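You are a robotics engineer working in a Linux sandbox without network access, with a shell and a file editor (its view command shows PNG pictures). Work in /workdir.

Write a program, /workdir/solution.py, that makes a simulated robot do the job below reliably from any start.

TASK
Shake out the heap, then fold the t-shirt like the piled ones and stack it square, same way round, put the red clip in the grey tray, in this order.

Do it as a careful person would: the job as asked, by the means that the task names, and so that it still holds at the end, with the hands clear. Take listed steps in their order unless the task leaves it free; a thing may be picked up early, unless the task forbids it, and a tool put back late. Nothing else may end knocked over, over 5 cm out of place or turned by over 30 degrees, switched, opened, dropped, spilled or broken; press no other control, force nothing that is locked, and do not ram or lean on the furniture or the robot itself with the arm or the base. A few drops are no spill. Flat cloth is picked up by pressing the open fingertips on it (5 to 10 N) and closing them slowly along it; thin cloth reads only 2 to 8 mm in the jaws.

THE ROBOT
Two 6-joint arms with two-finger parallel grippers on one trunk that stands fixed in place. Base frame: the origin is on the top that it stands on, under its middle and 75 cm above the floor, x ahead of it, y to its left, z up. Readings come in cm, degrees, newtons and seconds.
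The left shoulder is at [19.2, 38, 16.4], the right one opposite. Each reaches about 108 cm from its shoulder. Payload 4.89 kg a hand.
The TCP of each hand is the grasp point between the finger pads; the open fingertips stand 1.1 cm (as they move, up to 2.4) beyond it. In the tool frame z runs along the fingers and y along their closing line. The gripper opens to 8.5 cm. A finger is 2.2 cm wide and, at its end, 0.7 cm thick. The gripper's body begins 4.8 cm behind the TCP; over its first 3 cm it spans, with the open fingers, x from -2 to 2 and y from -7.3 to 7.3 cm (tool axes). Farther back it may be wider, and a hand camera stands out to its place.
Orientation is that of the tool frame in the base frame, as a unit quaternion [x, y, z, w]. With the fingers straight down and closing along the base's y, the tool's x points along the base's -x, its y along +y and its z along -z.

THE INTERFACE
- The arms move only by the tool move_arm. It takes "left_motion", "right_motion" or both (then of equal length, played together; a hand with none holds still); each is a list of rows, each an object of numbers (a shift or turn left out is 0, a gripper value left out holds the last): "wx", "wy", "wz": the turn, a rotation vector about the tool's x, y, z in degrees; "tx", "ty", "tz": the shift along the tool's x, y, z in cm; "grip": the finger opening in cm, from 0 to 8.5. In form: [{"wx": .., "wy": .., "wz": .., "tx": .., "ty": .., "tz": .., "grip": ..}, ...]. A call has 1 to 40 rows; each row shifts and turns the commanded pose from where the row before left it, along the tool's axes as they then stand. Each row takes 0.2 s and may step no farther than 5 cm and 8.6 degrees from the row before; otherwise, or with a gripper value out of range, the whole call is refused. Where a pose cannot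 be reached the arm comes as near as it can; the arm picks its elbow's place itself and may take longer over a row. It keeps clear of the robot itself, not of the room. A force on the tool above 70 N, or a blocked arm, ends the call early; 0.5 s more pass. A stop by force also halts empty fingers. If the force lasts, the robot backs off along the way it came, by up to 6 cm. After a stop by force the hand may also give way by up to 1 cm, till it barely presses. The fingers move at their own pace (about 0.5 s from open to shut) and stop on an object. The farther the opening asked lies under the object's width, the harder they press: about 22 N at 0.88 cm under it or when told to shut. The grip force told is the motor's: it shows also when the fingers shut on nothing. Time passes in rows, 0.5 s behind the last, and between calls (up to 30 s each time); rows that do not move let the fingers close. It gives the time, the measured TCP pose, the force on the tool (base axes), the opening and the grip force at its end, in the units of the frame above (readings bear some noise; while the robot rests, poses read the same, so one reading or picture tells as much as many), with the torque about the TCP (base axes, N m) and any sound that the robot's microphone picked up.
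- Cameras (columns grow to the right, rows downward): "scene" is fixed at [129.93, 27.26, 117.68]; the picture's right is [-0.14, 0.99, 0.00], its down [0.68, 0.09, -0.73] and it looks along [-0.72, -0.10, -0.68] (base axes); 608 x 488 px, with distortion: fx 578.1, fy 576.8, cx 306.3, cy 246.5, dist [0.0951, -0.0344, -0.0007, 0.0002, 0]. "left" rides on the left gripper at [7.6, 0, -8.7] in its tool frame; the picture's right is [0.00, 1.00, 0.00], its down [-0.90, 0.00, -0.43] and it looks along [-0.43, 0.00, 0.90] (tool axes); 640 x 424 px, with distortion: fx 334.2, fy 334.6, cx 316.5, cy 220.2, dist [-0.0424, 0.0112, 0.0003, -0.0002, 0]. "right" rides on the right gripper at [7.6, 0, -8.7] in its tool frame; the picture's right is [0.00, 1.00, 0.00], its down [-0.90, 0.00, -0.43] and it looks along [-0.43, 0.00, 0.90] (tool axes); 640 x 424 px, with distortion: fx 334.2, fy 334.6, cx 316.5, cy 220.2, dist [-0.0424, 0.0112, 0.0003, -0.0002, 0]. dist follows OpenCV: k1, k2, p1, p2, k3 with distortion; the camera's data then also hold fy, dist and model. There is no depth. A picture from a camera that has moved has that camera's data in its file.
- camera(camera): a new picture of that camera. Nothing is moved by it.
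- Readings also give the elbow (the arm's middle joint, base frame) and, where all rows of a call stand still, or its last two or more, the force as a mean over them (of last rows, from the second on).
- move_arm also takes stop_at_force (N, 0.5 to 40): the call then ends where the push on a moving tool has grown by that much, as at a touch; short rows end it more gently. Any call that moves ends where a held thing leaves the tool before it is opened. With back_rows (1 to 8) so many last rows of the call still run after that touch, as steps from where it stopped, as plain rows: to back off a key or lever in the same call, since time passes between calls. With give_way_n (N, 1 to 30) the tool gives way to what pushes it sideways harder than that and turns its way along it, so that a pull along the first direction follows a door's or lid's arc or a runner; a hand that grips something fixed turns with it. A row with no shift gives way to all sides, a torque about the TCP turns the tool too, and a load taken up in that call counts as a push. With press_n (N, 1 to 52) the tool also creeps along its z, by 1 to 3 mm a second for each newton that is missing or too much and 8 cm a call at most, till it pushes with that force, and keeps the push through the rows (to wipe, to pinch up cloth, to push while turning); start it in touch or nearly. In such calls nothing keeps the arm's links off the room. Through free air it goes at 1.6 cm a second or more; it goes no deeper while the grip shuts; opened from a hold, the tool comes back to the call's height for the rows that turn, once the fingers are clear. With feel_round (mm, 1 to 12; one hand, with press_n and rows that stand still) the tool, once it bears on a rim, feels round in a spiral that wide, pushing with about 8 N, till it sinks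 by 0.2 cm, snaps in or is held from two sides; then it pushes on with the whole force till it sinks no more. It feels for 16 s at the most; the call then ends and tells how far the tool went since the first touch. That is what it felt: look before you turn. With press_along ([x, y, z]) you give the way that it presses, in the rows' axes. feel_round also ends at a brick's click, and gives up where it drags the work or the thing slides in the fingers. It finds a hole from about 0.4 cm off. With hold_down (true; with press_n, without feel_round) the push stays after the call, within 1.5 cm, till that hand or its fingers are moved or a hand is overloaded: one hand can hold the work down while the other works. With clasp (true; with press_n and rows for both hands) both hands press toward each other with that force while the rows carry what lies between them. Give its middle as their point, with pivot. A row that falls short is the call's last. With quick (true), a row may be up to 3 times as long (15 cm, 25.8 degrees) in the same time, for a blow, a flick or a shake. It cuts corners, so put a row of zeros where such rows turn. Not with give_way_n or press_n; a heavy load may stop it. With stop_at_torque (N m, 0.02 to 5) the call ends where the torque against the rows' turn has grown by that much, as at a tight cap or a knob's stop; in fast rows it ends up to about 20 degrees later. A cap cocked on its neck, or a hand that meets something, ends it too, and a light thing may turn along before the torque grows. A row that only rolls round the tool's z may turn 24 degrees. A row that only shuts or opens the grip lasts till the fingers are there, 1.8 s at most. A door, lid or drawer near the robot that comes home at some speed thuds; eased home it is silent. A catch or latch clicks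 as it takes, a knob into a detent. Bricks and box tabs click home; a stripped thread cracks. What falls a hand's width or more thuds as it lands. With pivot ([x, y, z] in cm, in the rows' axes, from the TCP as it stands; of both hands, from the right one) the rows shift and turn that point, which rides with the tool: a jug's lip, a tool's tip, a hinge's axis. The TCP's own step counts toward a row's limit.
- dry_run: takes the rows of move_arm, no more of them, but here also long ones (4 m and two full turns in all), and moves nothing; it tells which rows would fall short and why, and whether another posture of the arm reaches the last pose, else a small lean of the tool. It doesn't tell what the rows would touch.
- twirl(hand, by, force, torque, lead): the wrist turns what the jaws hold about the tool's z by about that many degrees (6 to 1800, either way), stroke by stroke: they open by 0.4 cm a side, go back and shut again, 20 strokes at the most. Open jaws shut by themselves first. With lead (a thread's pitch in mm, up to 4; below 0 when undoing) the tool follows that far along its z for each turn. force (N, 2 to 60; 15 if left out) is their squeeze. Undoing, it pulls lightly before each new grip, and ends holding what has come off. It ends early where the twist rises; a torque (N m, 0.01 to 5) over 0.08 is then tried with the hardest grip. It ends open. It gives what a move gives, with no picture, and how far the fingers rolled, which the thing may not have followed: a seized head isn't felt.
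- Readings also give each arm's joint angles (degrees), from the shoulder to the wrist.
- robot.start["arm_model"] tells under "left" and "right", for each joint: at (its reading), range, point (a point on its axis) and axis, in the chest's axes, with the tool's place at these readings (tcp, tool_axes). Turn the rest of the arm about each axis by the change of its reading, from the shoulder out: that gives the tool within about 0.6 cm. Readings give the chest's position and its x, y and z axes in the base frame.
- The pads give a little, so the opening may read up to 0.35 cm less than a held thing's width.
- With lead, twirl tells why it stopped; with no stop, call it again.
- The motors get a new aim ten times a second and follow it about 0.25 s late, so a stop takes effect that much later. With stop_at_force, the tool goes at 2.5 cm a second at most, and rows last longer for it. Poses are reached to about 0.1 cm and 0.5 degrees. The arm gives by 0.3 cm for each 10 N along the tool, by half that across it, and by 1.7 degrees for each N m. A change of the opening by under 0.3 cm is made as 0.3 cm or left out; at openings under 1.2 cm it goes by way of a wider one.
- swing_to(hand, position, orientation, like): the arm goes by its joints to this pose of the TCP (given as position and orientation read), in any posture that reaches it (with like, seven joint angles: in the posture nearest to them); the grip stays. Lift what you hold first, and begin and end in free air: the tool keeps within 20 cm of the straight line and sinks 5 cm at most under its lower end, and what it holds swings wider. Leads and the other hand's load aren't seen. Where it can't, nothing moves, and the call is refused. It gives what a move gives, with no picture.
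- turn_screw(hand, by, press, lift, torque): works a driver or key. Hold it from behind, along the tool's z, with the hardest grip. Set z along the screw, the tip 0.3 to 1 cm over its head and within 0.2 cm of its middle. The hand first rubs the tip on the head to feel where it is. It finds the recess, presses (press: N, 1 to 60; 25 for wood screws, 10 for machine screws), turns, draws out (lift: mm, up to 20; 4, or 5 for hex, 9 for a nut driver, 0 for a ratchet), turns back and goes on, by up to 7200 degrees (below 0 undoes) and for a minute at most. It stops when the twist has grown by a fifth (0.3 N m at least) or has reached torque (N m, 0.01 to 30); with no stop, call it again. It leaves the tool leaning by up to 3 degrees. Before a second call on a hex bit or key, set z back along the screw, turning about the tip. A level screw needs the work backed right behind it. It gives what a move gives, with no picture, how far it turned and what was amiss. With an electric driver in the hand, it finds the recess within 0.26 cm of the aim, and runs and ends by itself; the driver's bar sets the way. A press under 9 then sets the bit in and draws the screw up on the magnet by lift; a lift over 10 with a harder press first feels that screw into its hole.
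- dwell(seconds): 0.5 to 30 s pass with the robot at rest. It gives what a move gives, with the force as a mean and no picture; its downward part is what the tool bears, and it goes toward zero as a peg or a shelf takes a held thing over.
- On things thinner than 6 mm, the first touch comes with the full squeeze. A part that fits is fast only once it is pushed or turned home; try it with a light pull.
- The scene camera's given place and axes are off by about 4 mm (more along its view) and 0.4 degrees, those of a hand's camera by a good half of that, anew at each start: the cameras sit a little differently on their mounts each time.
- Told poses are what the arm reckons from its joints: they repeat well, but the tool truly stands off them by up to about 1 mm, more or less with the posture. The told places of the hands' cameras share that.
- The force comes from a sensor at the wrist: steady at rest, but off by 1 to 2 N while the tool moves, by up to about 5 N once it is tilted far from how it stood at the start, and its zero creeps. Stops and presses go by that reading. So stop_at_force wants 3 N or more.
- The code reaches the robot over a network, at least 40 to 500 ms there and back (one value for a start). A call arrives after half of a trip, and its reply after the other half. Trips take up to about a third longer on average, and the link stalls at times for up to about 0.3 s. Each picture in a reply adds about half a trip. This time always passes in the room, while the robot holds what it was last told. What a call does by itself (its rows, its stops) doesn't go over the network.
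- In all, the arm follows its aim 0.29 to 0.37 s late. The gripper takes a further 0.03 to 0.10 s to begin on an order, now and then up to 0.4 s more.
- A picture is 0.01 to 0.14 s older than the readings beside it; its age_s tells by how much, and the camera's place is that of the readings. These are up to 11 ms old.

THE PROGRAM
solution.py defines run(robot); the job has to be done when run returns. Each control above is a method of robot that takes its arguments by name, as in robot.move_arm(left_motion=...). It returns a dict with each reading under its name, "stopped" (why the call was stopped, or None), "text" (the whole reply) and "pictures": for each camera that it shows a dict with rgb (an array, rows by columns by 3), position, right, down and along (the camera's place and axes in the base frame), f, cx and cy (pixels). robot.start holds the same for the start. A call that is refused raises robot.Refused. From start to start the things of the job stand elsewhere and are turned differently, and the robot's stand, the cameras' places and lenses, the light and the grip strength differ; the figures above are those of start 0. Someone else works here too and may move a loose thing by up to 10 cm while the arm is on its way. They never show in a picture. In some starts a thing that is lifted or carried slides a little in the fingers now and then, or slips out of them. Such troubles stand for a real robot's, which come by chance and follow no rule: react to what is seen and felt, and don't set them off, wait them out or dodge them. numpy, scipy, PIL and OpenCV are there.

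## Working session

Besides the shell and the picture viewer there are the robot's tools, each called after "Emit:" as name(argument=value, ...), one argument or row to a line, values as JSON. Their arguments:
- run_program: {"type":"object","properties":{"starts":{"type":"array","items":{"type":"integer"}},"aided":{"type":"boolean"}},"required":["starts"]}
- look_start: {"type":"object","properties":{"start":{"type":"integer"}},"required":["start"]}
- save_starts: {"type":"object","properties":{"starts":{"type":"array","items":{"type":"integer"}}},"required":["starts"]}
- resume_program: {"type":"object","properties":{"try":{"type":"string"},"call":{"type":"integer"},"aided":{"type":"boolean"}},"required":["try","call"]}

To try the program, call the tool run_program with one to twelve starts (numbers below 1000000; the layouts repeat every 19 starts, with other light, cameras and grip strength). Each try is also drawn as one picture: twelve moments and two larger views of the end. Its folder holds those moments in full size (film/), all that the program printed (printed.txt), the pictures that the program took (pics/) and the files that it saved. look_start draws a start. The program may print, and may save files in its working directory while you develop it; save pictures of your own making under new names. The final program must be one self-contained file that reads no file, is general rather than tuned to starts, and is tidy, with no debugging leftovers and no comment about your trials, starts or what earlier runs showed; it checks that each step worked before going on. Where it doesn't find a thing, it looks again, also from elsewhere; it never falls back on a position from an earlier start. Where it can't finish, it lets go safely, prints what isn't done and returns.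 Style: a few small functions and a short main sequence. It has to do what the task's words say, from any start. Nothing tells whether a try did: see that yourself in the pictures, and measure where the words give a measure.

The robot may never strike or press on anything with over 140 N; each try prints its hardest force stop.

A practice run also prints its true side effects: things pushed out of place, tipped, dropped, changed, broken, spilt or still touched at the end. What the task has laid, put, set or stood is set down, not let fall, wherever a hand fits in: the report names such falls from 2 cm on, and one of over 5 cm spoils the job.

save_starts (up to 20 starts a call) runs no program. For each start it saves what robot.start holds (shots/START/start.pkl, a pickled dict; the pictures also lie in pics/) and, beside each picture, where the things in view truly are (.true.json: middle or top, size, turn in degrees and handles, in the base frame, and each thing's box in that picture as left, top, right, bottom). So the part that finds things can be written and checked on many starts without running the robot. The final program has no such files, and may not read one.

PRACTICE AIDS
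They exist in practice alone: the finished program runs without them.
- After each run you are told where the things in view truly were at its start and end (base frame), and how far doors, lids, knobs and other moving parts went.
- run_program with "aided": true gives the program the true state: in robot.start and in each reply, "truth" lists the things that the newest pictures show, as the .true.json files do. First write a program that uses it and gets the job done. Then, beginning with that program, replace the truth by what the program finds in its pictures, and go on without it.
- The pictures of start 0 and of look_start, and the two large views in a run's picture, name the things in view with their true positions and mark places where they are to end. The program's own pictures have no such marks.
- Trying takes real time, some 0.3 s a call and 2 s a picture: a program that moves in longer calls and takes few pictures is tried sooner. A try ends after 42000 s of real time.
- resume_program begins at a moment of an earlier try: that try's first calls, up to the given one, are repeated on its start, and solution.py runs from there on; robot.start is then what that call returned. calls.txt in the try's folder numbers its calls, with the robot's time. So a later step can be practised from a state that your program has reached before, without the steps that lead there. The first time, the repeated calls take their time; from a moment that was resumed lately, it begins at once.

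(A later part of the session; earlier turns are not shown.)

```bash
cd /workdir; for s in 5 0 4; do echo == $s; cut -c1-200 runs/031_start$s/log.txt; done | head -330
```

```text
== 5
[1] move t=2 (2s) L [40.3 46.  34.4] F[ 0. -0.  1.] w8.53 R [ 47.3 -22.   34.5] F[ 0.  0. -1.] w8.53 
[2] move t=4 (2s) L [41.1 32.  50.9] F[ 1.  0. -0.] w8.53 R [ 38.  -22.   24.5] F[ 0. -1.  0.] w8.53 
[3] look left [[[18.9,10.1,0.2],[26.3,11.3,0.1],[31.8,0.7,0.1],[21.5,18.3,0.1]],[35.2,8.8,0.5],0.19]
tray score 0.078
[4] move t=8 (4s) L [38.  26.  27.5] F[ 0.  0. -0.] w8.53 R [ 39.1 -22.   43.9] F[-0. -0. -1.] w8.53 
[5] look right [[[18.9,10.1,0.2],[26.3,11.3,0.1],[31.8,0.7,0.1],[21.5,18.3,0.1]],[35.2,8.8,0.5],0.19]
[6] move t=10 (3s) R [ 30.2 -29.2  18.8] F[ 1. -0.  0.] w0.00 
[7] move t=16 (8s) R [ 30.2 -29.2   7.3] F[ 0. -0. -0.] w0.00 stopped in row 4 (right hand): the force on the tool changed by as much as was asked; the commanded pose now lies on the row's line, as fa
[8] move t=17 (3s) R [ 33.2 -29.3  23.4] F[ 1. -1. -1.] w0.00 
[9] move t=19 (2s) L [38.  26.  27.5] F[ 0.  0. -0.] w8.53 R [ 36.2 -29.3  36.9] F[ 0. -1. -1.] w8.53 
[10] look right [[[18.9,10.1,0.2],[26.3,11.3,0.1],[31.8,0.7,0.1],[21.5,18.3,0.1]],[35.2,8.8,0.5],0.19]
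pile ends 0.06 0.019
room Room(edge=50.40000000000023, pile=Box(middle=array([ 29.10553093, -29.31841808]), angle=np.float64(-3.755499594915388), length=np.float64(21.566524457611422), width=np.float64(17.450926064850005)
[11] move t=22 (3s) L [41.1 28.  50.9] F[1. 0. 0.] w8.53 R [ 38.  -22.   24.6] F[ 1. -1. -0.] w8.53 
[12] look left [[[18.9,10.1,0.2],[26.3,11.3,0.1],[31.8,0.7,0.1],[21.5,18.3,0.1]],[35.2,8.8,0.5],0.19]
[13] move t=24 (2s) L [39.  11.7 40.8] F[2. 0. 1.] w8.53 R [ 38.  -22.   24.6] F[ 1. -0. -0.] w8.53 
[14] look left [[[18.9,10.1,0.2],[26.3,11.3,0.1],[31.8,0.7,0.1],[21.5,18.3,0.1]],[35.2,8.8,0.5],0.19]
[15] move t=27 (3s) L [26.  11.6 19.3] F[0. 0. 0.] w4.00 
[16] move t=30 (81s) L [26.  11.6  7.6] F[0. 0. 0.] w0.43 
[17] move t=31 (51s) L [26.  11.6 21.5] F[ 0.  0. -0.] w0.43 
[18] move t=37 (153s) L [42.   9.9 69.8] F[-1. -3.  0.] w0.41 R [55.  -7.5 39.2] F[ 1. -5.  0.] w6.99 
[19] move t=38 (27s) R [55.  -7.5 37.2] F[ 2. -4.  2.] w6.99 
[20] look right [[[36.6,5.5,45.8],[40.0,3.8,49.2],[49.1,4.5,45.2],[38.1,11.7,42.8]],[46.2,8.4,48.2],0.13]
[21] move t=40 (39s) R [ 48.9 -11.   37.2] F[ 1. -4.  1.] w6.99 
[22] look right [[[36.5,5.7,45.8],[39.9,3.9,49.1],[49.1,4.7,45.2],[37.8,12.0,42.8]],[46.2,8.6,48.1],0.13]
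[23] move t=42 (41s) R [ 42.  -12.2  37.3] F[ 0. -5.  0.] w6.99 
[24] look right [[[36.5,5.7,45.8],[39.9,3.9,49.1],[49.1,4.7,45.2],[37.7,12.2,42.8]],[46.1,8.6,48.1],0.14]
tip [46.5 -2.9 43.2] 27.5
[25] move t=46 (62s) R [46.6 -3.5 44. ] F[-0. -6. -0.] w0.00 
[26] move t=48 (22s) R [ 46.6 -13.2  39.4] F[ 0. -4. -0.] w7.05 
[27] move t=51 (45s) R [55.  -7.4 44.4] F[ 2. -5.  2.] w7.05 
[28] look right [[[36.4,5.7,45.8],[39.8,3.9,49.2],[49.0,4.6,45.2],[37.7,12.1,42.8]],[46.1,8.5,48.1],0.14]
[29] move t=53 (29s) R [ 49.  -11.   44.4] F[ 1. -5.  0.] w7.05 
[30] look right [[[36.4,5.7,45.8],[39.8,3.9,49.2],[49.0,4.6,45.2],[37.7,12.1,42.8]],[46.1,8.5,48.1],0.14]
[31] move t=55 (29s) R [ 42.1 -12.2  44.4] F[ 0. -5.  0.] w7.05 
[32] look right [[[36.4,5.7,45.8],[39.8,3.9,49.2],[49.0,4.6,45.2],[37.7,12.1,42.8]],[46.1,8.5,48.1],0.14]
tip [37.1 12.5 44.8] 24.1
[33] move t=65 (112s) R [37.2 11.9 45.7] F[ 0. -5. -0.] w0.27 
[34] move t=68 (35s) L [42.  24.6 59.5] F[-1. -3.  3.] w0.41 R [42.1  6.2 69.9] F[ 0. -2. -1.] w0.27 
[35] move t=70 (21s) L [52.  32.7 59.3] F[-1. -3.  2.] w7.07 
[36] move t=73 (25s) L [55.  23.6 27. ] F[ 0. -3.  3.] w7.07 
[37] look left [[[45.7,14.9,43.0],[44.7,13.9,26.2],[43.7,4.7,27.8],[42.2,6.5,68.3]],[51.3,8.8,50.9],0.12]
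[38] move t=75 (19s) L [48.9 27.2 27.1] F[ 0. -4.  3.] w7.07 
[39] look left [[[46.1,15.1,43.0],[44.6,14.3,26.2],[43.5,5.0,27.8],[42.2,6.6,68.3]],[51.2,8.7,50.8],0.12]
[40] move t=77 (17s) L [42.  28.3 27.1] F[-1. -4.  3.] w7.07 
[41] look left [[[46.1,15.1,43.0],[44.6,14.3,26.2],[43.5,5.0,27.8],[42.2,6.6,68.2]],[51.2,8.7,50.8],0.12]
tip [43.7 12.9 28.8] 39.5
[42] move t=90 (109s) L [43.7 13.4 29.5] F[-1. -4.  2.] w0.24 
[43] move t=92 (22s) L [38.4 28.9 50.2] F[-0. -2.  0.] w0.24 R [ 38.5 -12.8  50.4] F[-0. -1. -0.] w0.27 
[44] move t=94 (8s) L [38.4 28.9 50.2] F[-1. -2.  0.] w0.24 R [ 38.5 -12.8  50.4] F[-0. -2. -0.] w0.27 
[45] move t=96 (23s) L [38.3 28.9 50.2] F[-1. -1.  0.] w0.24 R [ 38.4 -12.8  50.3] F[ 1. -1. -1.] w0.27 
[46] move t=101 (43s) L [46.3 28.3  4.4] F[-0. -1.  0.] w0.24 R [ 46.4 -12.    4.5] F[-0. -1.  0.] w0.27 
[47] move t=103 (10s) L [47.2 30.1 12.4] F[-0.  0. -0.] w2.97 R [ 47.3 -13.8  12.5] F[ 0. -1. -1.] w3.00 
[48] move t=107 (5s) L [41.1  8.1 50.9] F[1. 0. 0.] w8.53 R [ 38.1 -21.9  24.5] F[ 1. -0. -2.] w3.00 
[49] look left [[[33.7,12.0,0.2],[47.7,31.1,0.4],[21.4,21.5,0.1],[47.9,-12.2,0.1]],[31.1,-2.6,0.2],0.53]
near corners [11.4 14.6] [16.4 -7.8] 775.6800000000002
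[50] move t=112 (3s) L [21.7 17.3 11.4] F[ 1.  1. -0.] w3.97 R [ 46.  -11.   11.4] F[ 1. -1. -1.] w4.00 
[51] move t=113 (2s) L [21.7 17.4  7.5] F[ 0.  1. -0.] w3.97 R [ 46.  -10.9   7.4] F[ 1. -1. -0.] w4.00 
[52] move t=115 (10s) L [21.7 17.3  2.5] F[-1.  1.  3.] w3.97 R [ 46.  -10.9   2.6] F[ 0. -1.  4.] w4.00 
[53] move t=117 (40s) L [23.7 17.3  2.7] F[-2.  0.  4.] w0.27 R [ 48.  -10.9   2.8] F[-2. -1.  5.] w0.73 
[54] move t=119 (20s) L [23.9 17.1 17.5] F[ 1.  1. -1.] w0.27 R [ 48.  -11.   17.6] F[ 0. -0. -2.] w0.68 
[55] move t=122 (27s) L [38.4 27.9 50.2] F[-1. -1.  0.] w0.27 R [ 38.4 -11.8  50.3] F[ 1. -3. -1.] w0.68 
[56] move t=124 (27s) L [38.4 27.8 50.2] F[-1. -1.  0.] w0.27 R [ 38.4 -11.8  50.3] F[-0. -1. -1.] w0.68 
[57] move t=129 (52s) L [46.3 27.4  4.3] F[-1. -0.  0.] w0.27 R [ 46.4 -11.    4.4] F[ 0. -1. -0.] w0.65 
[58] move t=131 (13s) L [47.2 29.1 12.4] F[-0. -0.  0.] w3.00 R [ 47.3 -12.8  12.4] F[ 0. -0. -1.] w3.05 
[59] move t=135 (3s) L [41.1  8.1 50.8] F[1. 1. 1.] w8.53 R [ 38.  -22.   24.4] F[ 0. -1. -1.] w3.05 
[60] look left [[[21.1,-10.4,0.6],[23.7,16.0,0.2],[44.8,29.5,1.2],[45.3,-13.0,0.5]],[40.1,6.0,2.6],0.65]
near corners [10.2 10.6] [ 11. -20.] 948.8400000000001
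[61] move t=140 (4s) L [19.7 16.6 11.3] F[ 0.  1. -0.] w4.00 R [ 20.7 -10.2  11.4] F[ 0. -0. -1.] w4.05 
[62] move t=141 (1s) L [19.7 16.7  7.4] F[0. 1. 0.] w4.00 R [ 20.7 -10.1   7.4] F[ 1. -0. -0.] w4.05 
[63] move t=143 (8s) L [19.8 16.7  2.7] F[1. 2. 7.] w4.08 R [ 20.7 -10.1   2.6] F[ 1. -2.  3.] w4.05 
[64] move t=145 (22s) L [21.8 16.7  2.9] F[-2.  0.  7.] w0.41 R [ 22.7 -10.    2.7] F[-2.  0.  4.] w0.35 
[65] move t=148 (34s) L [42.8 21.5 55.4] F[-0.  0. -0.] w0.35 R [39.9 -6.2 55.5] F[ 0.  0. -1.] w0.35 
[66] move t=151 (25s) L [42.9 21.5 55.5] F[ 0.  0. -0.] w0.35 R [40.  -6.1 55.5] F[ 1. -0. -1.] w0.35 
[67] move t=156 (53s) L [14.2 23.8  4.3] F[ 1.  2. -0.] w0.35 R [11.  -2.8  4.6] F[ 1. -0. -1.] w0.35 
[68] move t=158 (9s) L [12.6 23.5 12.1] F[ 2.  1. -1.] w2.97 R [ 9.2 -2.7 12.5] F[-0. -0. -2.] w3.00 
[69] move t=160 (1s) L [26.7 23.6 18. ] F[ 1.  1. -1.] w2.97 R [23.2 -2.8 18.5] F[ 1. -1. -1.] w3.00 
[70] move t=164 (3s) L [41.2  8.1 50.9] F[1. 1. 0.] w8.53 R [ 38.  -22.   24.5] F[ 1. -0. -0.] w3.00 
[71] look left [[[9.7,-3.8,0.2],[15.6,24.2,0.2],[42.2,29.8,0.1],[43.9,-10.0,1.3]],[49.8,14.2,0.2],0.89]
flat? [ 9.1 11.4] 3.4 13.2 16.0 -24.2 19.4 41.8 1337
[72] move t=170 (4s) L [11.9 23.5 11.5] F[ 2.  2. -1.] w4.00 R [ 9.6 -2.8 11.4] F[ 1. -2. -0.] w4.00 
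[73] move t=171 (1s) L [11.8 23.6  7.5] F[ 1.  2. -1.] w4.00 R [ 9.6 -2.8  7.4] F[-0. -1. -0.] w4.00 
[74] move t=173 (7s) L [11.9 23.6  2.8] F[1. 3. 8.] w4.05 R [ 9.6 -2.8  2.7] F[-0. -0.  0.] w4.00 
[75] move t=175 (20s) L [13.9 23.6  3. ] F[-2.  1.  8.] w0.43 R [11.6 -2.7  2.9] F[ 0. -0. -0.] w0.35 
[76] move t=178 (38s) L [42.9 21.8 55.4] F[-0. -0. -1.] w0.41 R [40.  -6.4 56. ] F[ 0.  0. -2.] w0.35 
[77] move t=181 (22s) L [42.9 21.7 55.4] F[ 0. -0. -1.] w0.41 R [40.  -6.4 55.9] F[-0. -0. -1.] w0.35 
[78] move t=186 (88s) L [14.3 24.   4.3] F[ 2.  1. -0.] w0.41 R [11.  -3.1  5. ] F[ 0. -0. -0.] w0.35 
[79] move t=188 (25s) L [12.6 23.8 12. ] F[ 2.  1. -1.] w2.97 R [ 9.2 -2.9 12.9] F[ 0. -1. -1.] w2.97 
[80] move t=190 (1s) L [26.6 23.8 18. ] F[ 2.  1. -1.] w2.97 R [23.2 -3.  18.9] F[ 0. -0. -0.] w2.97 
[81] move t=194 (4s) L [41.2  8.1 50.8] F[1. 1. 0.] w8.53 R [ 38.  -22.1  24.8] F[-0. -0. -0.] w2.97 
[82] look left [[[9.6,-4.3,0.2],[15.3,24.4,0.2],[43.3,28.0,0.1],[43.8,-11.0,1.0]],[50.2,13.0,0.3],0.89]
flat? [ 9.6 10.9] 2.6 15.0 16.0 -24.2 19.0 41.6 1335
[83] move t=201 (4s) L [58.6 11.3 17.6] F[ 0.  1. -0.] w8.53 
[84] look left [[[9.6,-4.3,0.2],[15.3,24.4,0.2],[43.3,28.0,0.1],[43.8,-11.0,1.0]],[50.2,13.0,0.3],0.89]
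[85] move t=205 (3s) L [46.  26.7 30.4] F[ 0. -0. -0.] w8.53 
[86] move t=209 (3s) L [42.6 28.5 19.3] F[1. 0. 1.] w8.53 R [13.3 -4.8 11. ] F[ 1. -0. -0.] w4.05 
[87] move t=212 (2s) L [ 42.8 -11.4  12.4] F[1. 0. 0.] w4.00 
[88] move t=213 (1s) L [ 42.8 -11.4   7.5] F[1. 0. 0.] w4.00 R [13.2 -4.8  8. ] F[ 1. -1.  0.] w4.05 
[89] move t=214 (11s) L [ 42.8 -11.4   2.7] F[1. 0. 4.] w4.05 R [13.3 -4.7  3.2] F[ 0. -1. -0.] w4.08 
[90] move t=216 (35s) L [42.8 -9.4  2.8] F[ 0. -1.  6.] w0.27 R [13.1 -2.8  3.1] F[-0. -1. -1.] w0.24 
[91] move t=219 (48s) L [41.5 16.8  4.3] F[ 0. -2.  2.] w0.27 R [12.6  8.5  4.3] F[ 1. -1. -1.] w0.19 
[92] move t=221 (16s) L [41.3 19.8 12.2] F[-0. -1.  1.] w3.00 R [12.6 11.5 12.3] F[ 1. -1. -1.] w3.05 
[93] move t=223 (1s) L [42.7 28.5 19.4] F[ 1.  0. -0.] w3.00 
[94] move t=225 (1s) R [31.  -4.  19.9] F[ 1. -0.  0.] w3.05 
[95] move t=228 (3s) L [13.5 25.5 10.4] F[ 2.  1. -0.] w4.00 R [44.1 -3.5 19.8] F[ 1. -1.  1.] w3.05 
[96] move t=230 (2s) R [37.7 30.  13.2] F[ 1. -1.  0.] w4.05 
[97] move t=231 (1s) L [13.5 25.5  7.4] F[3. 1. 1.] w4.00 R [37.8 30.   8.2] F[ 1. -0.  0.] w4.05 
[98] move t=233 (12s) L [13.5 25.5  2.6] F[2. 1. 4.] w4.00 R [37.8 30.1  3.3] F[ 0. -1. -1.] w4.05 
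[99] move t=235 (41s) L [12.9 23.6  2.7] F[4. 3. 9.] w0.43 R [37.9 28.   3.2] F[ 1. -0.  0.] w0.41 
[100] move t=237 (51s) L [13.1 14.4  3.4] F[3. 2. 0.] w0.41 R [38.4 14.3  4.9] F[ 0. -2.  0.] w0.35 
[101] move t=239 (29s) L [13.2 11.4 11.4] F[ 3.  1. -1.] w3.05 R [38.6 11.2 12.8] F[ 1. -2.  0.] w3.00 
[102] move t=240 (1s) R [39.7  8.2 14.4] F[ 0. -1.  1.] w3.00  right hand out of reach, approached as far as the arm can: row 1 (row 1: the arm would meet the other arm; short by 0.8 cm and 1.0 degree
TROUBLE an arm fell short
[103] move t=241 (1s) L [13.3 11.4 15.3] F[ 3.  2. -1.] w3.05 R [39.7  8.2 16.1] F[ 1. -1. -0.] w3.00 
[104] move t=243 (1s) L [13.2 11.4 17.2] F[ 3.  1. -2.] w5.05 R [39.7  8.2 18.1] F[ 1. -1. -0.] w5.00 
[105] move t=244 (1s) R [39.4  1.5 19.6] F[ 0. -1.  1.] w5.00  right hand out of reach, approached as far as the arm can: row 3 (row 3: the arm would meet the other arm; short by 3.4 cm and 6.0 degree
[106] move t=245 (1s) L [13.4 11.4 17.3] F[ 3.  1. -1.] w5.05  left hand out of reach, approached as far as the arm can: row 1 (row 1: the arm would meet the other arm; short by 2.7 cm and 6.0 degrees
== 0
[1] move t=2 (2s) L [38.  57.9 34.4] F[ 1. -0.  0.] w8.53 R [ 65.3 -28.2  34.5] F[ 0. -0. -0.] w8.53 
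[2] move t=4 (3s) L [41.1 32.  50.9] F[ 1. -1.  1.] w8.53 R [ 38.  -22.   24.5] F[ 1. -0.  0.] w8.53 
[3] look left [[[18.9,10.1,0.2],[26.3,11.3,0.1],[31.8,0.7,0.1],[21.5,18.3,0.1]],[35.2,8.8,0.5],0.19]
tray score 0.073
[4] move t=7 (4s) L [38.  26.1 27.5] F[ 1. -0.  1.] w8.53 R [ 39.1 -22.   43.9] F[-0.  1.  0.] w8.53 
[5] look right [[[18.9,10.1,0.2],[26.3,11.3,0.1],[31.8,0.7,0.1],[21.5,18.3,0.1]],[35.2,8.8,0.5],0.19]
[6] move t=10 (3s) R [ 32.4 -24.7  18.8] F[0. 0. 1.] w0.00 
[7] move t=15 (8s) R [ 32.4 -24.7   7.3] F[-0.  0.  0.] w0.00 stopped in row 4 (right hand): the force on the tool changed by as much as was asked; the commanded pose now lies on the row's line, as fa
[8] move t=17 (4s) R [ 35.4 -24.7  23.3] F[ 0. -0.  0.] w0.00 
[9] move t=18 (2s) L [38.  25.9 27.5] F[ 0. -0.  0.] w8.53 R [ 38.4 -24.7  36.9] F[-0.  1.  0.] w8.47 
[10] look right [[[18.9,10.1,0.2],[26.3,11.3,0.1],[31.8,0.7,0.1],[21.5,18.3,0.1]],[35.2,8.8,0.5],0.19]
pile ends 0.06 0.024
room Room(edge=50.600000000000236, pile=Box(middle=array([ 31.26643023, -24.805428  ]), angle=np.float64(-1.5826095655928831), length=np.float64(21.925465614034596), width=np.float64(17.72640882903237
[11] move t=21 (3s) L [41.1 27.9 50.9] F[ 1. -1.  2.] w8.53 R [ 38.  -22.   24.5] F[0. 0. 1.] w8.47 
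[12] look left [[[18.9,10.1,0.2],[26.3,11.3,0.1],[31.8,0.7,0.1],[21.5,18.3,0.1]],[35.2,8.8,0.5],0.19]
[13] move t=23 (2s) L [39.1  7.7 40.8] F[ 0. -0.  1.] w8.53 R [ 38.  -22.   24.5] F[1. 0. 1.] w8.47 
[14] look left [[[18.9,10.1,0.2],[26.3,11.3,0.1],[31.8,0.7,0.1],[21.5,18.3,0.1]],[35.2,8.8,0.5],0.19]
[15] move t=26 (3s) L [26.2 11.9 19.3] F[ 0. -1.  0.] w4.01 
[16] move t=29 (89s) L [26.1 11.9  7.5] F[ 0. -0.  1.] w0.54 
[17] move t=31 (56s) L [26.1 11.9 21.6] F[ 0. -0. -0.] w0.54 
[18] move t=37 (160s) L [42.  13.5 69.8] F[ 0. -0. -2.] w0.51 R [55.  -3.6 39. ] F[ 0.  0. -1.] w7.00 
[19] move t=38 (21s) R [55.  -3.6 37.1] F[-1.  1.  0.] w7.00 
[20] look right [[[35.7,10.6,45.2],[38.8,8.3,50.6],[47.9,4.7,46.7],[40.6,15.8,42.7]],[46.6,9.8,49.9],0.13]
[21] move t=40 (34s) R [49.  -7.1 37. ] F[ 0.  0. -1.] w7.00 
[22] look right [[[35.7,10.8,45.2],[38.7,8.3,50.6],[47.8,4.6,46.7],[40.6,16.0,42.7]],[46.6,9.8,49.8],0.12]
[23] move t=42 (42s) R [42.1 -8.4 37.1] F[ 0.  1. -1.] w7.00 
[24] look right [[[35.7,10.9,45.2],[38.7,8.4,50.6],[47.8,4.6,46.7],[40.6,16.1,42.7]],[46.6,9.8,49.8],0.13]
tip [44.3  2.4 43.6] 26.3
[25] move t=46 (54s) R [44.4  2.  44.2] F[ 1.  0. -2.] w0.00 
[26] move t=47 (23s) R [44.3 -7.7 39.7] F[ 0.  1. -1.] w7.07 
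[27] move t=50 (48s) R [55.1 -3.6 44.6] F[-1.  0. -0.] w7.07 
[28] look right [[[35.6,10.9,45.2],[38.7,8.4,50.6],[47.8,4.7,46.7],[40.5,16.1,42.7]],[46.5,9.8,49.8],0.13]
[29] move t=53 (30s) R [48.9 -7.1 44.7] F[ 0.  0. -1.] w7.07 
[30] look right [[[35.6,10.9,45.2],[38.7,8.4,50.6],[47.8,4.6,46.7],[40.5,16.1,42.7]],[46.5,9.8,49.8],0.13]
[31] move t=55 (27s) R [42.  -8.3 44.7] F[ 1.  0. -1.] w7.07 
[32] look right [[[35.7,10.9,45.2],[38.7,8.4,50.6],[47.8,4.6,46.7],[40.5,16.1,42.7]],[46.5,9.8,49.8],0.13]
tip [39.7 15.5 44.4] 24.0
[33] move t=64 (108s) R [39.8 15.2 45. ] F[ 1.  0. -2.] w0.31 
[34] move t=67 (30s) L [42.  28.2 59.5] F[-0.  0. -1.] w0.51 R [42.1 10.3 69.6] F[ 1.  1. -2.] w0.31 
[35] move t=69 (19s) L [52.  36.2 59.5] F[-0. -1. -1.] w7.04 
[36] move t=72 (20s) L [54.9 27.2 27.1] F[1. 0. 1.] w7.04 
[37] look left [[[43.2,21.2,39.9],[38.6,9.3,22.5],[47.2,17.6,24.9],[42.2,11.4,68.4]],[45.1,7.3,48.6],0.12]
[38] move t=75 (14s) L [48.9 30.8 27.1] F[1. 0. 0.] w7.04 
[39] look left [[[43.0,21.4,39.9],[38.4,9.2,22.5],[47.0,17.8,24.9],[42.2,11.4,68.4]],[45.1,7.4,48.6],0.12]
[40] move t=77 (14s) L [42.  32.  27.1] F[ 0.  1. -0.] w7.04 
[41] look left [[[43.1,21.4,39.9],[38.4,9.2,22.5],[47.0,17.9,24.9],[42.2,11.4,68.4]],[45.1,7.3,48.6],0.12]
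tip [37.7  6.2 25.2] 43.4
[42] move t=90 (91s) L [37.7  6.6 25.9] F[ 0.  0. -1.] w0.27 
[43] move t=93 (27s) L [38.6 34.5 50.2] F[-0. -1. -1.] w0.27 R [ 38.7 -10.8  50.2] F[ 0.  1. -1.] w0.31 
[44] move t=94 (7s) L [38.6 34.5 50.2] F[-0. -1. -1.] w0.27 R [ 38.7 -10.7  50.2] F[ 0.  0. -1.] w0.31 
[45] move t=97 (19s) L [38.6 34.5 50.2] F[-0. -0. -1.] w0.27 R [ 38.6 -10.7  50.2] F[ 1. -0. -1.] w0.31 
[46] move t=102 (37s) L [46.6 34.   4.4] F[ 0. -1.  1.] w0.24 R [ 46.5 -10.2   4.4] F[ 0. -0.  0.] w0.31 
[47] move t=103 (11s) L [47.5 35.8 12.5] F[ 0. -0. -0.] w2.99 R [ 47.4 -12.   12.4] F[ 1.  0. -0.] w3.03 
[48] move t=107 (8s) L [41.  11.8 50.8] F[ 1. -0.  0.] w8.53 R [ 38.  -22.   24.5] F[-0. -0. -0.] w3.03 
[49] look left [[[27.9,18.0,0.6],[49.1,35.6,0.7],[21.9,24.0,0.1],[47.9,-10.9,0.8]],[32.3,-0.1,0.2],0.53]
near corners [12.2 13.4] [18.2 -9. ] 745.9200000000002
[50] move t=112 (3s) L [22.8 20.1 11.4] F[ 1. -1.  1.] w4.01 R [45.1 -8.4 11.3] F[ 0. -1.  0.] w4.05 
[51] move t=113 (1s) L [22.7 20.1  7.4] F[1. 0. 1.] w4.01 R [45.  -8.4  7.3] F[ 1. -0.  0.] w4.05 
[52] move t=115 (5s) L [22.7 20.1  2.6] F[1. 0. 4.] w4.01 R [45.1 -8.4  2.5] F[-1. -1.  5.] w4.08 
[53] move t=117 (16s) L [24.7 20.1  2.8] F[-1. -1.  7.] w0.24 R [47.  -8.4  2.7] F[-2. -0.  4.] w0.44 
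[54] move t=118 (14s) L [24.8 20.  17.6] F[2. 0. 0.] w0.24 R [47.  -8.4 17.5] F[ 0. -0. -1.] w0.44 
[55] move t=121 (23s) L [38.6 31.2 50.3] F[ 0. -1. -1.] w0.24 R [38.6 -7.4 50.3] F[ 0. -0. -1.] w0.44 
[56] move t=124 (20s) L [38.6 31.2 50.2] F[ 0. -0. -1.] w0.24 R [38.6 -7.4 50.3] F[ 0.  0. -1.] w0.44 
[57] move t=128 (40s) L [46.5 30.7  4.4] F[-1. -1.  0.] w0.24 R [46.5 -6.9  4.4] F[ 0.  1. -1.] w0.44 
[58] move t=130 (11s) L [47.5 32.5 12.4] F[ 1. -1.  0.] w2.99 R [47.5 -8.7 12.4] F[ 1. -0. -0.] w2.99 
[59] move t=134 (3s) L [41.  11.9 50.8] F[ 1. -0.  0.] w8.53 R [ 37.9 -21.9  24.5] F[ 0. -0. -0.] w2.99 
[60] look left [[[19.5,-7.9,0.2],[22.6,22.5,0.2],[43.8,33.1,1.4],[44.9,-9.5,0.8]],[34.0,12.9,1.6],0.61]
near corners [ 9.6 12.4] [  9.6 -19.2] 883.3600000000001
[61] move t=140 (4s) L [19.3 21.7 11.5] F[ 2. -1.  1.] w3.94 R [19.2 -5.6 11.3] F[-0.  0. -0.] w4.01 
[62] move t=141 (1s) L [19.3 21.7  7.6] F[1. 0. 1.] w3.94 R [19.3 -5.5  7.3] F[ 1.  0. -0.] w4.01 
[63] move t=142 (6s) L [19.3 21.7  2.8] F[ 1.  2. 12.] w4.05 R [19.2 -5.5  2.5] F[-0. -1.  2.] w4.01 
[64] move t=144 (19s) L [21.3 21.6  3. ] F[-2.  0. 12.] w0.31 R [21.3 -5.5  2.6] F[-1.  0.  3.] w0.27 
[65] move t=148 (27s) L [39.2 26.  55.5] F[ 0. -1.  0.] w0.31 R [44.3 -2.  55.5] F[-0. -0. -0.] w0.27 
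[66] move t=150 (21s) L [39.2 26.  55.5] F[ 1. -0.  0.] w0.31 R [44.2 -1.9 55.5] F[ 0. -0.  0.] w0.27 
[67] move t=156 (43s) L [12.7 20.9  4.4] F[ 1. -1.  2.] w0.31 R [17.4 -6.7  4.6] F[1. 0. 0.] w0.27 
[68] move t=158 (11s) L [11.  20.1 12.3] F[ 1. -0.  2.] w2.99 R [15.6 -7.  12.5] F[-0.  0. -1.] w2.99 
[69] move t=159 (1s) L [25.  20.2 18.3] F[ 1. -0.  2.] w2.99 R [29.8 -7.  18.5] F[-0. -1.  0.] w2.99 
[70] move t=163 (3s) L [41.  11.8 50.9] F[ 2. -0.  2.] w8.53 R [ 37.9 -22.   24.5] F[ 0.  0. -0.] w2.99 
[71] look left [[[16.7,-9.0,1.1],[14.1,20.9,0.2],[38.6,32.0,0.5],[50.7,-5.2,1.5]],[49.9,19.7,0.6],0.86]
flat? [12.7  6.7] 17.9 15.4 15.8 -23.4 19.2 40.6 1279
[72] move t=170 (5s) L [58.7 17.4 17.7] F[ 0. -1.  0.] w8.53 
[73] look left [[[16.7,-9.0,1.1],[14.1,20.9,0.2],[38.6,32.0,0.5],[50.7,-5.2,1.5]],[49.9,19.7,0.6],0.86]
[74] move t=174 (3s) L [46.  32.9 30.5] F[ 0. -1.  1.] w8.53 
[75] move t=178 (3s) L [39.7 32.2 19.4] F[ 1. -0.  1.] w8.53 R [20.2 -7.4 10.6] F[ 0.  0. -1.] w4.01 
[76] move t=181 (2s) L [49.7 -5.4 12.5] F[1. 0. 1.] w4.01 
[77] move t=182 (1s) L [49.8 -5.3  7.5] F[0. 0. 1.] w4.01 R [20.3 -7.4  7.5] F[-0. -0.  1.] w4.01 
[78] move t=183 (6s) L [49.8 -5.4  2.8] F[-1. -1.  5.] w4.05 R [20.2 -7.4  2.7] F[-0. -0.  1.] w4.01 
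[79] move t=185 (20s) L [49.2 -3.5  2.9] F[ 1. -2.  5.] w0.44 R [19.7 -5.6  2.8] F[ 1. -2.  6.] w0.27 
[80] move t=188 (27s) L [41.8 19.4  4.4] F[ 0.  0. -0.] w0.41 R [16.3  4.6  3.7] F[-0.  1.  1.] w0.24 
[81] move t=190 (12s) L [40.8 22.2 12.4] F[ 0.  0. -0.] w3.03 R [15.4  7.5 11.7] F[-1.  0. -0.] w2.96 
[82] move t=191 (4s) L [39.7 32.3 19.5] F[ 0. -1.  0.] w3.03 
[83] move t=193 (2s) R [37.3 -2.2 19.3] F[ 0. -0.  0.] w2.96 
[84] move t=196 (3s) L [12.3 21.7 10.6] F[ 2. -0.  1.] w4.05 R [49.6  1.8 19.4] F[-1. -1. -0.] w2.96 
[85] move t=199 (2s) R [33.8 33.3 12.5] F[ 0. -0.  0.] w3.94 
[86] move t=200 (1s) L [12.3 21.8  7.6] F[ 2. -1.  2.] w4.05 R [33.8 33.2  7.5] F[-0.  0.  1.] w3.94 
[87] move t=202 (6s) L [12.3 21.8  2.8] F[2. 1. 6.] w4.08 R [33.8 33.3  2.8] F[-1.  0.  4.] w4.01 
[88] move t=204 (19s) L [11.7 19.9  2.9] F[2. 2. 6.] w0.31 R [34.4 31.4  2.9] F[-1.  1.  4.] w0.37 
[89] move t=206 (27s) L [14.6 10.4  3.8] F[4. 0. 4.] w0.31 R [39.2 16.6  4.3] F[-1.  1.  1.] w0.31 
[90] move t=207 (14s) L [15.1  8.8  5.4] F[3. 0. 2.] w3.03 R [40.1 13.7  8.4] F[-0. -0. -1.] w3.03  left hand out of reach, approached as far as the arm can: row 4 (row 4: the arm would meet the other
TROUBLE an arm fell short
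[91] move t=209 (4s) L [15.1  8.9 15.5] F[3. 0. 2.] w3.03 R [40.  13.7 16.1] F[-0.  0. -0.] w3.03 
[92] move t=210 (1s) L [15.1  8.9 17.5] F[3. 0. 2.] w5.03 R [40.  13.7 18. ] F[-0.  0. -0.] w5.03 
[93] move t=212 (1s) R [39.4  1.3 20.4] F[ 0.  0. -1.] w5.03  right hand out of reach, approached as far as the arm can: row 3 (row 3: the arm would meet the other arm; short by 1.0 cm and 1.0 degrees
[94] move t=215 (2s) L [38.  26.  27.5] F[1. 0. 0.] w5.03 
== 4
[1] move t=3 (2s) L [38.  58.1 34.4] F[ 0.  0. -0.] w8.52 R [ 47.4 -22.   34.5] F[0. 0. 0.] w8.52 
[2] move t=5 (2s) L [41.1 32.2 50.9] F[-0. -0. -0.] w8.52 R [ 38.  -22.   24.5] F[1. 0. 0.] w8.52 
[3] look left [[[37.3,75.0,0.2],[38.9,67.8,0.1],[28.8,61.6,0.1],[45.7,73.1,0.2]],[37.1,58.7,0.5],0.19]
tray score 0.071
[4] move t=9 (4s) L [38.1 26.1 27.5] F[-0.  0.  0.] w8.52 R [ 39.1 -22.   43.9] F[ 2. -1.  1.] w8.52 
[5] look right [[[37.3,75.0,0.2],[38.9,67.8,0.1],[28.8,61.6,0.1],[45.7,73.1,0.2]],[37.1,58.7,0.5],0.19]
[6] move t=11 (3s) R [ 27.6 -20.7  18.6] F[ 2. -1.  0.] w0.00 
[7] move t=17 (8s) R [ 27.6 -20.6   7.3] F[ 2. -0.  2.] w0.00 stopped in row 4 (right hand): the force on the tool changed by as much as was asked; the commanded pose now lies on the row's line, as fa
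[8] move t=18 (5s) R [ 30.5 -20.7  23.2] F[ 1. -1.  1.] w0.00 
[9] move t=19 (2s) L [38.1 26.1 27.5] F[-0.  0.  0.] w8.52 R [ 35.1 -20.8  36.9] F[ 1. -1.  1.] w8.52 
[10] look right [[[37.3,75.0,0.2],[38.9,67.8,0.1],[28.8,61.6,0.1],[45.7,73.1,0.2]],[37.1,58.7,0.5],0.19]
pile ends 0.062 0.019
room Room(edge=45.40000000000016, pile=Box(middle=array([ 26.40175527, -20.76789703]), angle=np.float64(13.420867860922385), length=np.float64(21.832401071039016), width=np.float64(17.461957522039512)
[11] move t=22 (3s) L [41.1 28.  50.9] F[-0. -0. -1.] w8.52 R [ 38.  -22.1  24.4] F[0. 0. 0.] w8.52 
[12] look left [[[37.3,75.0,0.2],[38.9,67.8,0.1],[28.8,61.6,0.1],[45.7,73.1,0.2]],[37.1,58.7,0.5],0.19]
[13] move t=24 (2s) L [45.4 56.  40.8] F[ 0. -0. -1.] w8.52 R [ 38.  -22.1  24.4] F[-0.  1.  1.] w8.52 
[14] look left [[[37.3,75.0,0.2],[38.9,67.8,0.1],[28.8,61.6,0.1],[45.7,73.1,0.2]],[37.1,58.7,0.5],0.19]
[15] move t=27 (3s) L [39.2 67.6 20.1] F[-1.  1. -0.] w4.05 
[16] move t=34 (189s) L [39.3 67.6  7.8] F[-1.  1. -0.] w0.57 
[17] move t=36 (39s) L [39.2 67.6 21.9] F[-1.  1. -1.] w0.57 
[18] move t=42 (127s) L [42.  11.3 69.8] F[ 3. -1. -1.] w0.51 R [55.1 -6.2 39.1] F[ 3. -2.  0.] w7.05 
[19] move t=43 (16s) R [55.  -6.1 37. ] F[ 3. -2.  0.] w7.05 
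[20] look right [[[41.0,12.3,44.9],[40.4,8.1,49.6],[43.4,0.1,48.8],[48.3,12.5,44.7]],[45.3,4.5,51.1],0.13]
[21] move t=44 (34s) R [48.9 -9.7 37. ] F[ 2. -1. -1.] w7.05 
[22] look right [[[41.0,12.1,44.9],[40.5,7.8,49.6],[43.9,0.2,48.8],[48.0,12.1,44.6]],[45.5,4.3,51.2],0.13]
[23] move t=46 (30s) R [ 42.  -10.9  37. ] F[ 1. -1. -2.] w7.05 
[24] look right [[[40.9,12.0,44.9],[40.4,7.8,49.6],[43.8,0.1,48.8],[48.0,12.0,44.6]],[45.4,4.3,51.2],0.13]
tip [46.7  4.7 44.4] 24.5
[25] move t=50 (54s) R [46.8  4.1 45.1] F[ 1. -1. -2.] w0.00 
[26] move t=51 (18s) R [46.8 -5.7 40.5] F[ 0. -1. -1.] w6.99 
[27] move t=54 (41s) R [55.  -6.1 45.4] F[ 2. -1.  0.] w6.99 
[28] look right [[[40.9,12.1,44.9],[40.4,7.9,49.6],[43.8,0.2,48.8],[48.0,12.0,44.6]],[45.4,4.3,51.2],0.13]
[29] move t=56 (28s) R [49.  -9.7 45.4] F[ 2. -1. -1.] w6.99 
[30] look right [[[40.9,12.1,44.9],[40.4,7.8,49.6],[43.8,0.1,48.8],[48.0,12.1,44.6]],[45.4,4.3,51.2],0.13]
[31] move t=58 (21s) R [ 42.  -10.9  45.4] F[ 1. -1. -2.] w6.99 
[32] look right [[[40.9,12.1,44.9],[40.4,7.8,49.6],[43.8,0.1,48.8],[48.0,12.1,44.6]],[45.4,4.3,51.2],0.13]
tip [46.4 12.3 46. ] 22.6
[33] move t=71 (129s) R [46.5 11.7 46.7] F[ 0. -1. -2.] w0.33 
[34] move t=73 (24s) L [42.  25.2 60.1] F[ 2. -1. -0.] w0.51 R [42.   7.6 69.8] F[ 1. -0. -1.] w0.33 
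[35] move t=76 (16s) L [52.  33.1 60. ] F[ 2. -1. -1.] w6.99 
[36] move t=78 (18s) L [55.  25.  27.1] F[ 2. -2. -1.] w6.99 
[37] look left [[[41.3,4.3,37.3],[47.5,7.7,20.5],[37.4,11.4,24.6],[42.1,9.5,68.0]],[38.4,4.0,48.7],0.13]
[38] move t=80 (12s) L [49.  28.5 27.1] F[ 3. -2. -1.] w6.99 
[39] look left [[[42.2,4.4,37.4],[47.2,6.6,20.6],[37.2,10.2,24.6],[42.1,9.5,68.0]],[39.1,3.5,48.8],0.13]
[40] move t=82 (11s) L [42.  29.7 27.1] F[ 3. -2. -1.] w6.99 
[41] look left [[[42.3,4.5,37.4],[47.0,6.6,20.6],[36.9,10.0,24.6],[42.1,9.5,67.9]],[39.3,3.4,48.8],0.13]
tip [46.6  6.4 22.8] 45.5
[42] move t=95 (85s) L [46.7  6.8 23.5] F[ 4. -2. -1.] w0.27 
[43] move t=98 (24s) L [33.4 33.3 50.2] F[ 2. -1. -1.] w0.27 R [ 33.5 -14.5  50.2] F[ 0.  0. -1.] w0.33 
[44] move t=99 (6s) L [33.4 33.3 50.2] F[ 1. -1. -0.] w0.27 R [ 33.5 -14.4  50.2] F[ 0.  0. -1.] w0.33 
[45] move t=101 (16s) L [33.4 33.3 50.2] F[ 2. -1. -0.] w0.27 R [ 33.4 -14.4  50.2] F[ 0. -0. -1.] w0.33 
[46] move t=107 (42s) L [41.4 32.6  4.5] F[ 0. -0.  0.] w0.27 R [ 41.3 -13.7   4.3] F[-0.  0. -0.] w0.33 
[47] move t=108 (10s) L [42.3 34.5 12.5] F[ 0.  0. -0.] w2.97 R [ 42.2 -15.6  12.4] F[-0. -1. -1.] w3.03 
[48] move t=112 (4s) L [41.1  9.5 50.9] F[-0.  0. -0.] w8.52 R [ 38.  -22.   24.3] F[0. 0. 0.] w3.03 
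[49] look left [[[26.8,15.5,0.2],[44.2,34.4,0.3],[14.6,23.6,0.1],[43.0,-13.3,1.5]],[21.3,-1.5,0.2],0.62]
near corners [ 4.2 15.8] [ 12.8 -13.4] 915.4400000000002
[50] move t=118 (3s) L [14.1 22.4 11.5] F[-1.  1. -0.] w3.99 R [22.1 -2.2 11.3] F[0. 0. 0.] w4.05 
[51] move t=118 (1s) L [14.2 22.4  7.6] F[-1.  1. -1.] w3.99 R [22.1 -2.1  7.3] F[ 0. -0.  0.] w4.05 
[52] move t=120 (3s) L [14.2 22.4  2.7] F[-2.  1.  3.] w3.99 R [22.1 -2.1  2.4] F[0. 0. 1.] w4.05 
[53] move t=122 (13s) L [16.2 22.4  2.8] F[-3.  1.  3.] w0.24 R [24.1 -2.1  2.5] F[-1.  0.  6.] w0.09 
[54] move t=123 (8s) L [22.2 22.4 12.6] F[-1.  0. -1.] w0.24 R [27.1 -3.1 12.3] F[-0.  0.  0.] w0.00 stopped in row 3 (right hand): the held thing left the tool; the commanded pose is now the measured
TROUBLE stopped in row 3 (right hand): the held thing left the tool; the commanded pose is now the measured one
[55] move t=124 (6s) L [22.4 22.3 16.3] F[-1.  0. -1.] w0.24 
[56] move t=126 (19s) L [27.4  9.7  6.5] F[0. 0. 0.] w0.24 R [ 38.  -22.   24.4] F[-0. -0.  0.] w0.00 
[57] move t=128 (26s) L [27.5  9.6  3.4] F[0. 0. 3.] w0.24 stopped in row 1 (left hand): the force on the tool changed by as much as was asked; the commanded pose now lies on the row's line, as far al
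[58] move t=130 (17s) L [27.4  9.7 18.5] F[ 0. -1. -1.] w4.95 R [ 38.  -22.1  25.4] F[-0. -0. -0.] w5.04 
[59] move t=131 (1s) R [ 38.  -22.1  24.5] F[-0.  0.  1.] w5.04 
[60] move t=133 (1s) L [38.  26.1 27.3] F[ 0. -1. -1.] w4.95 
```

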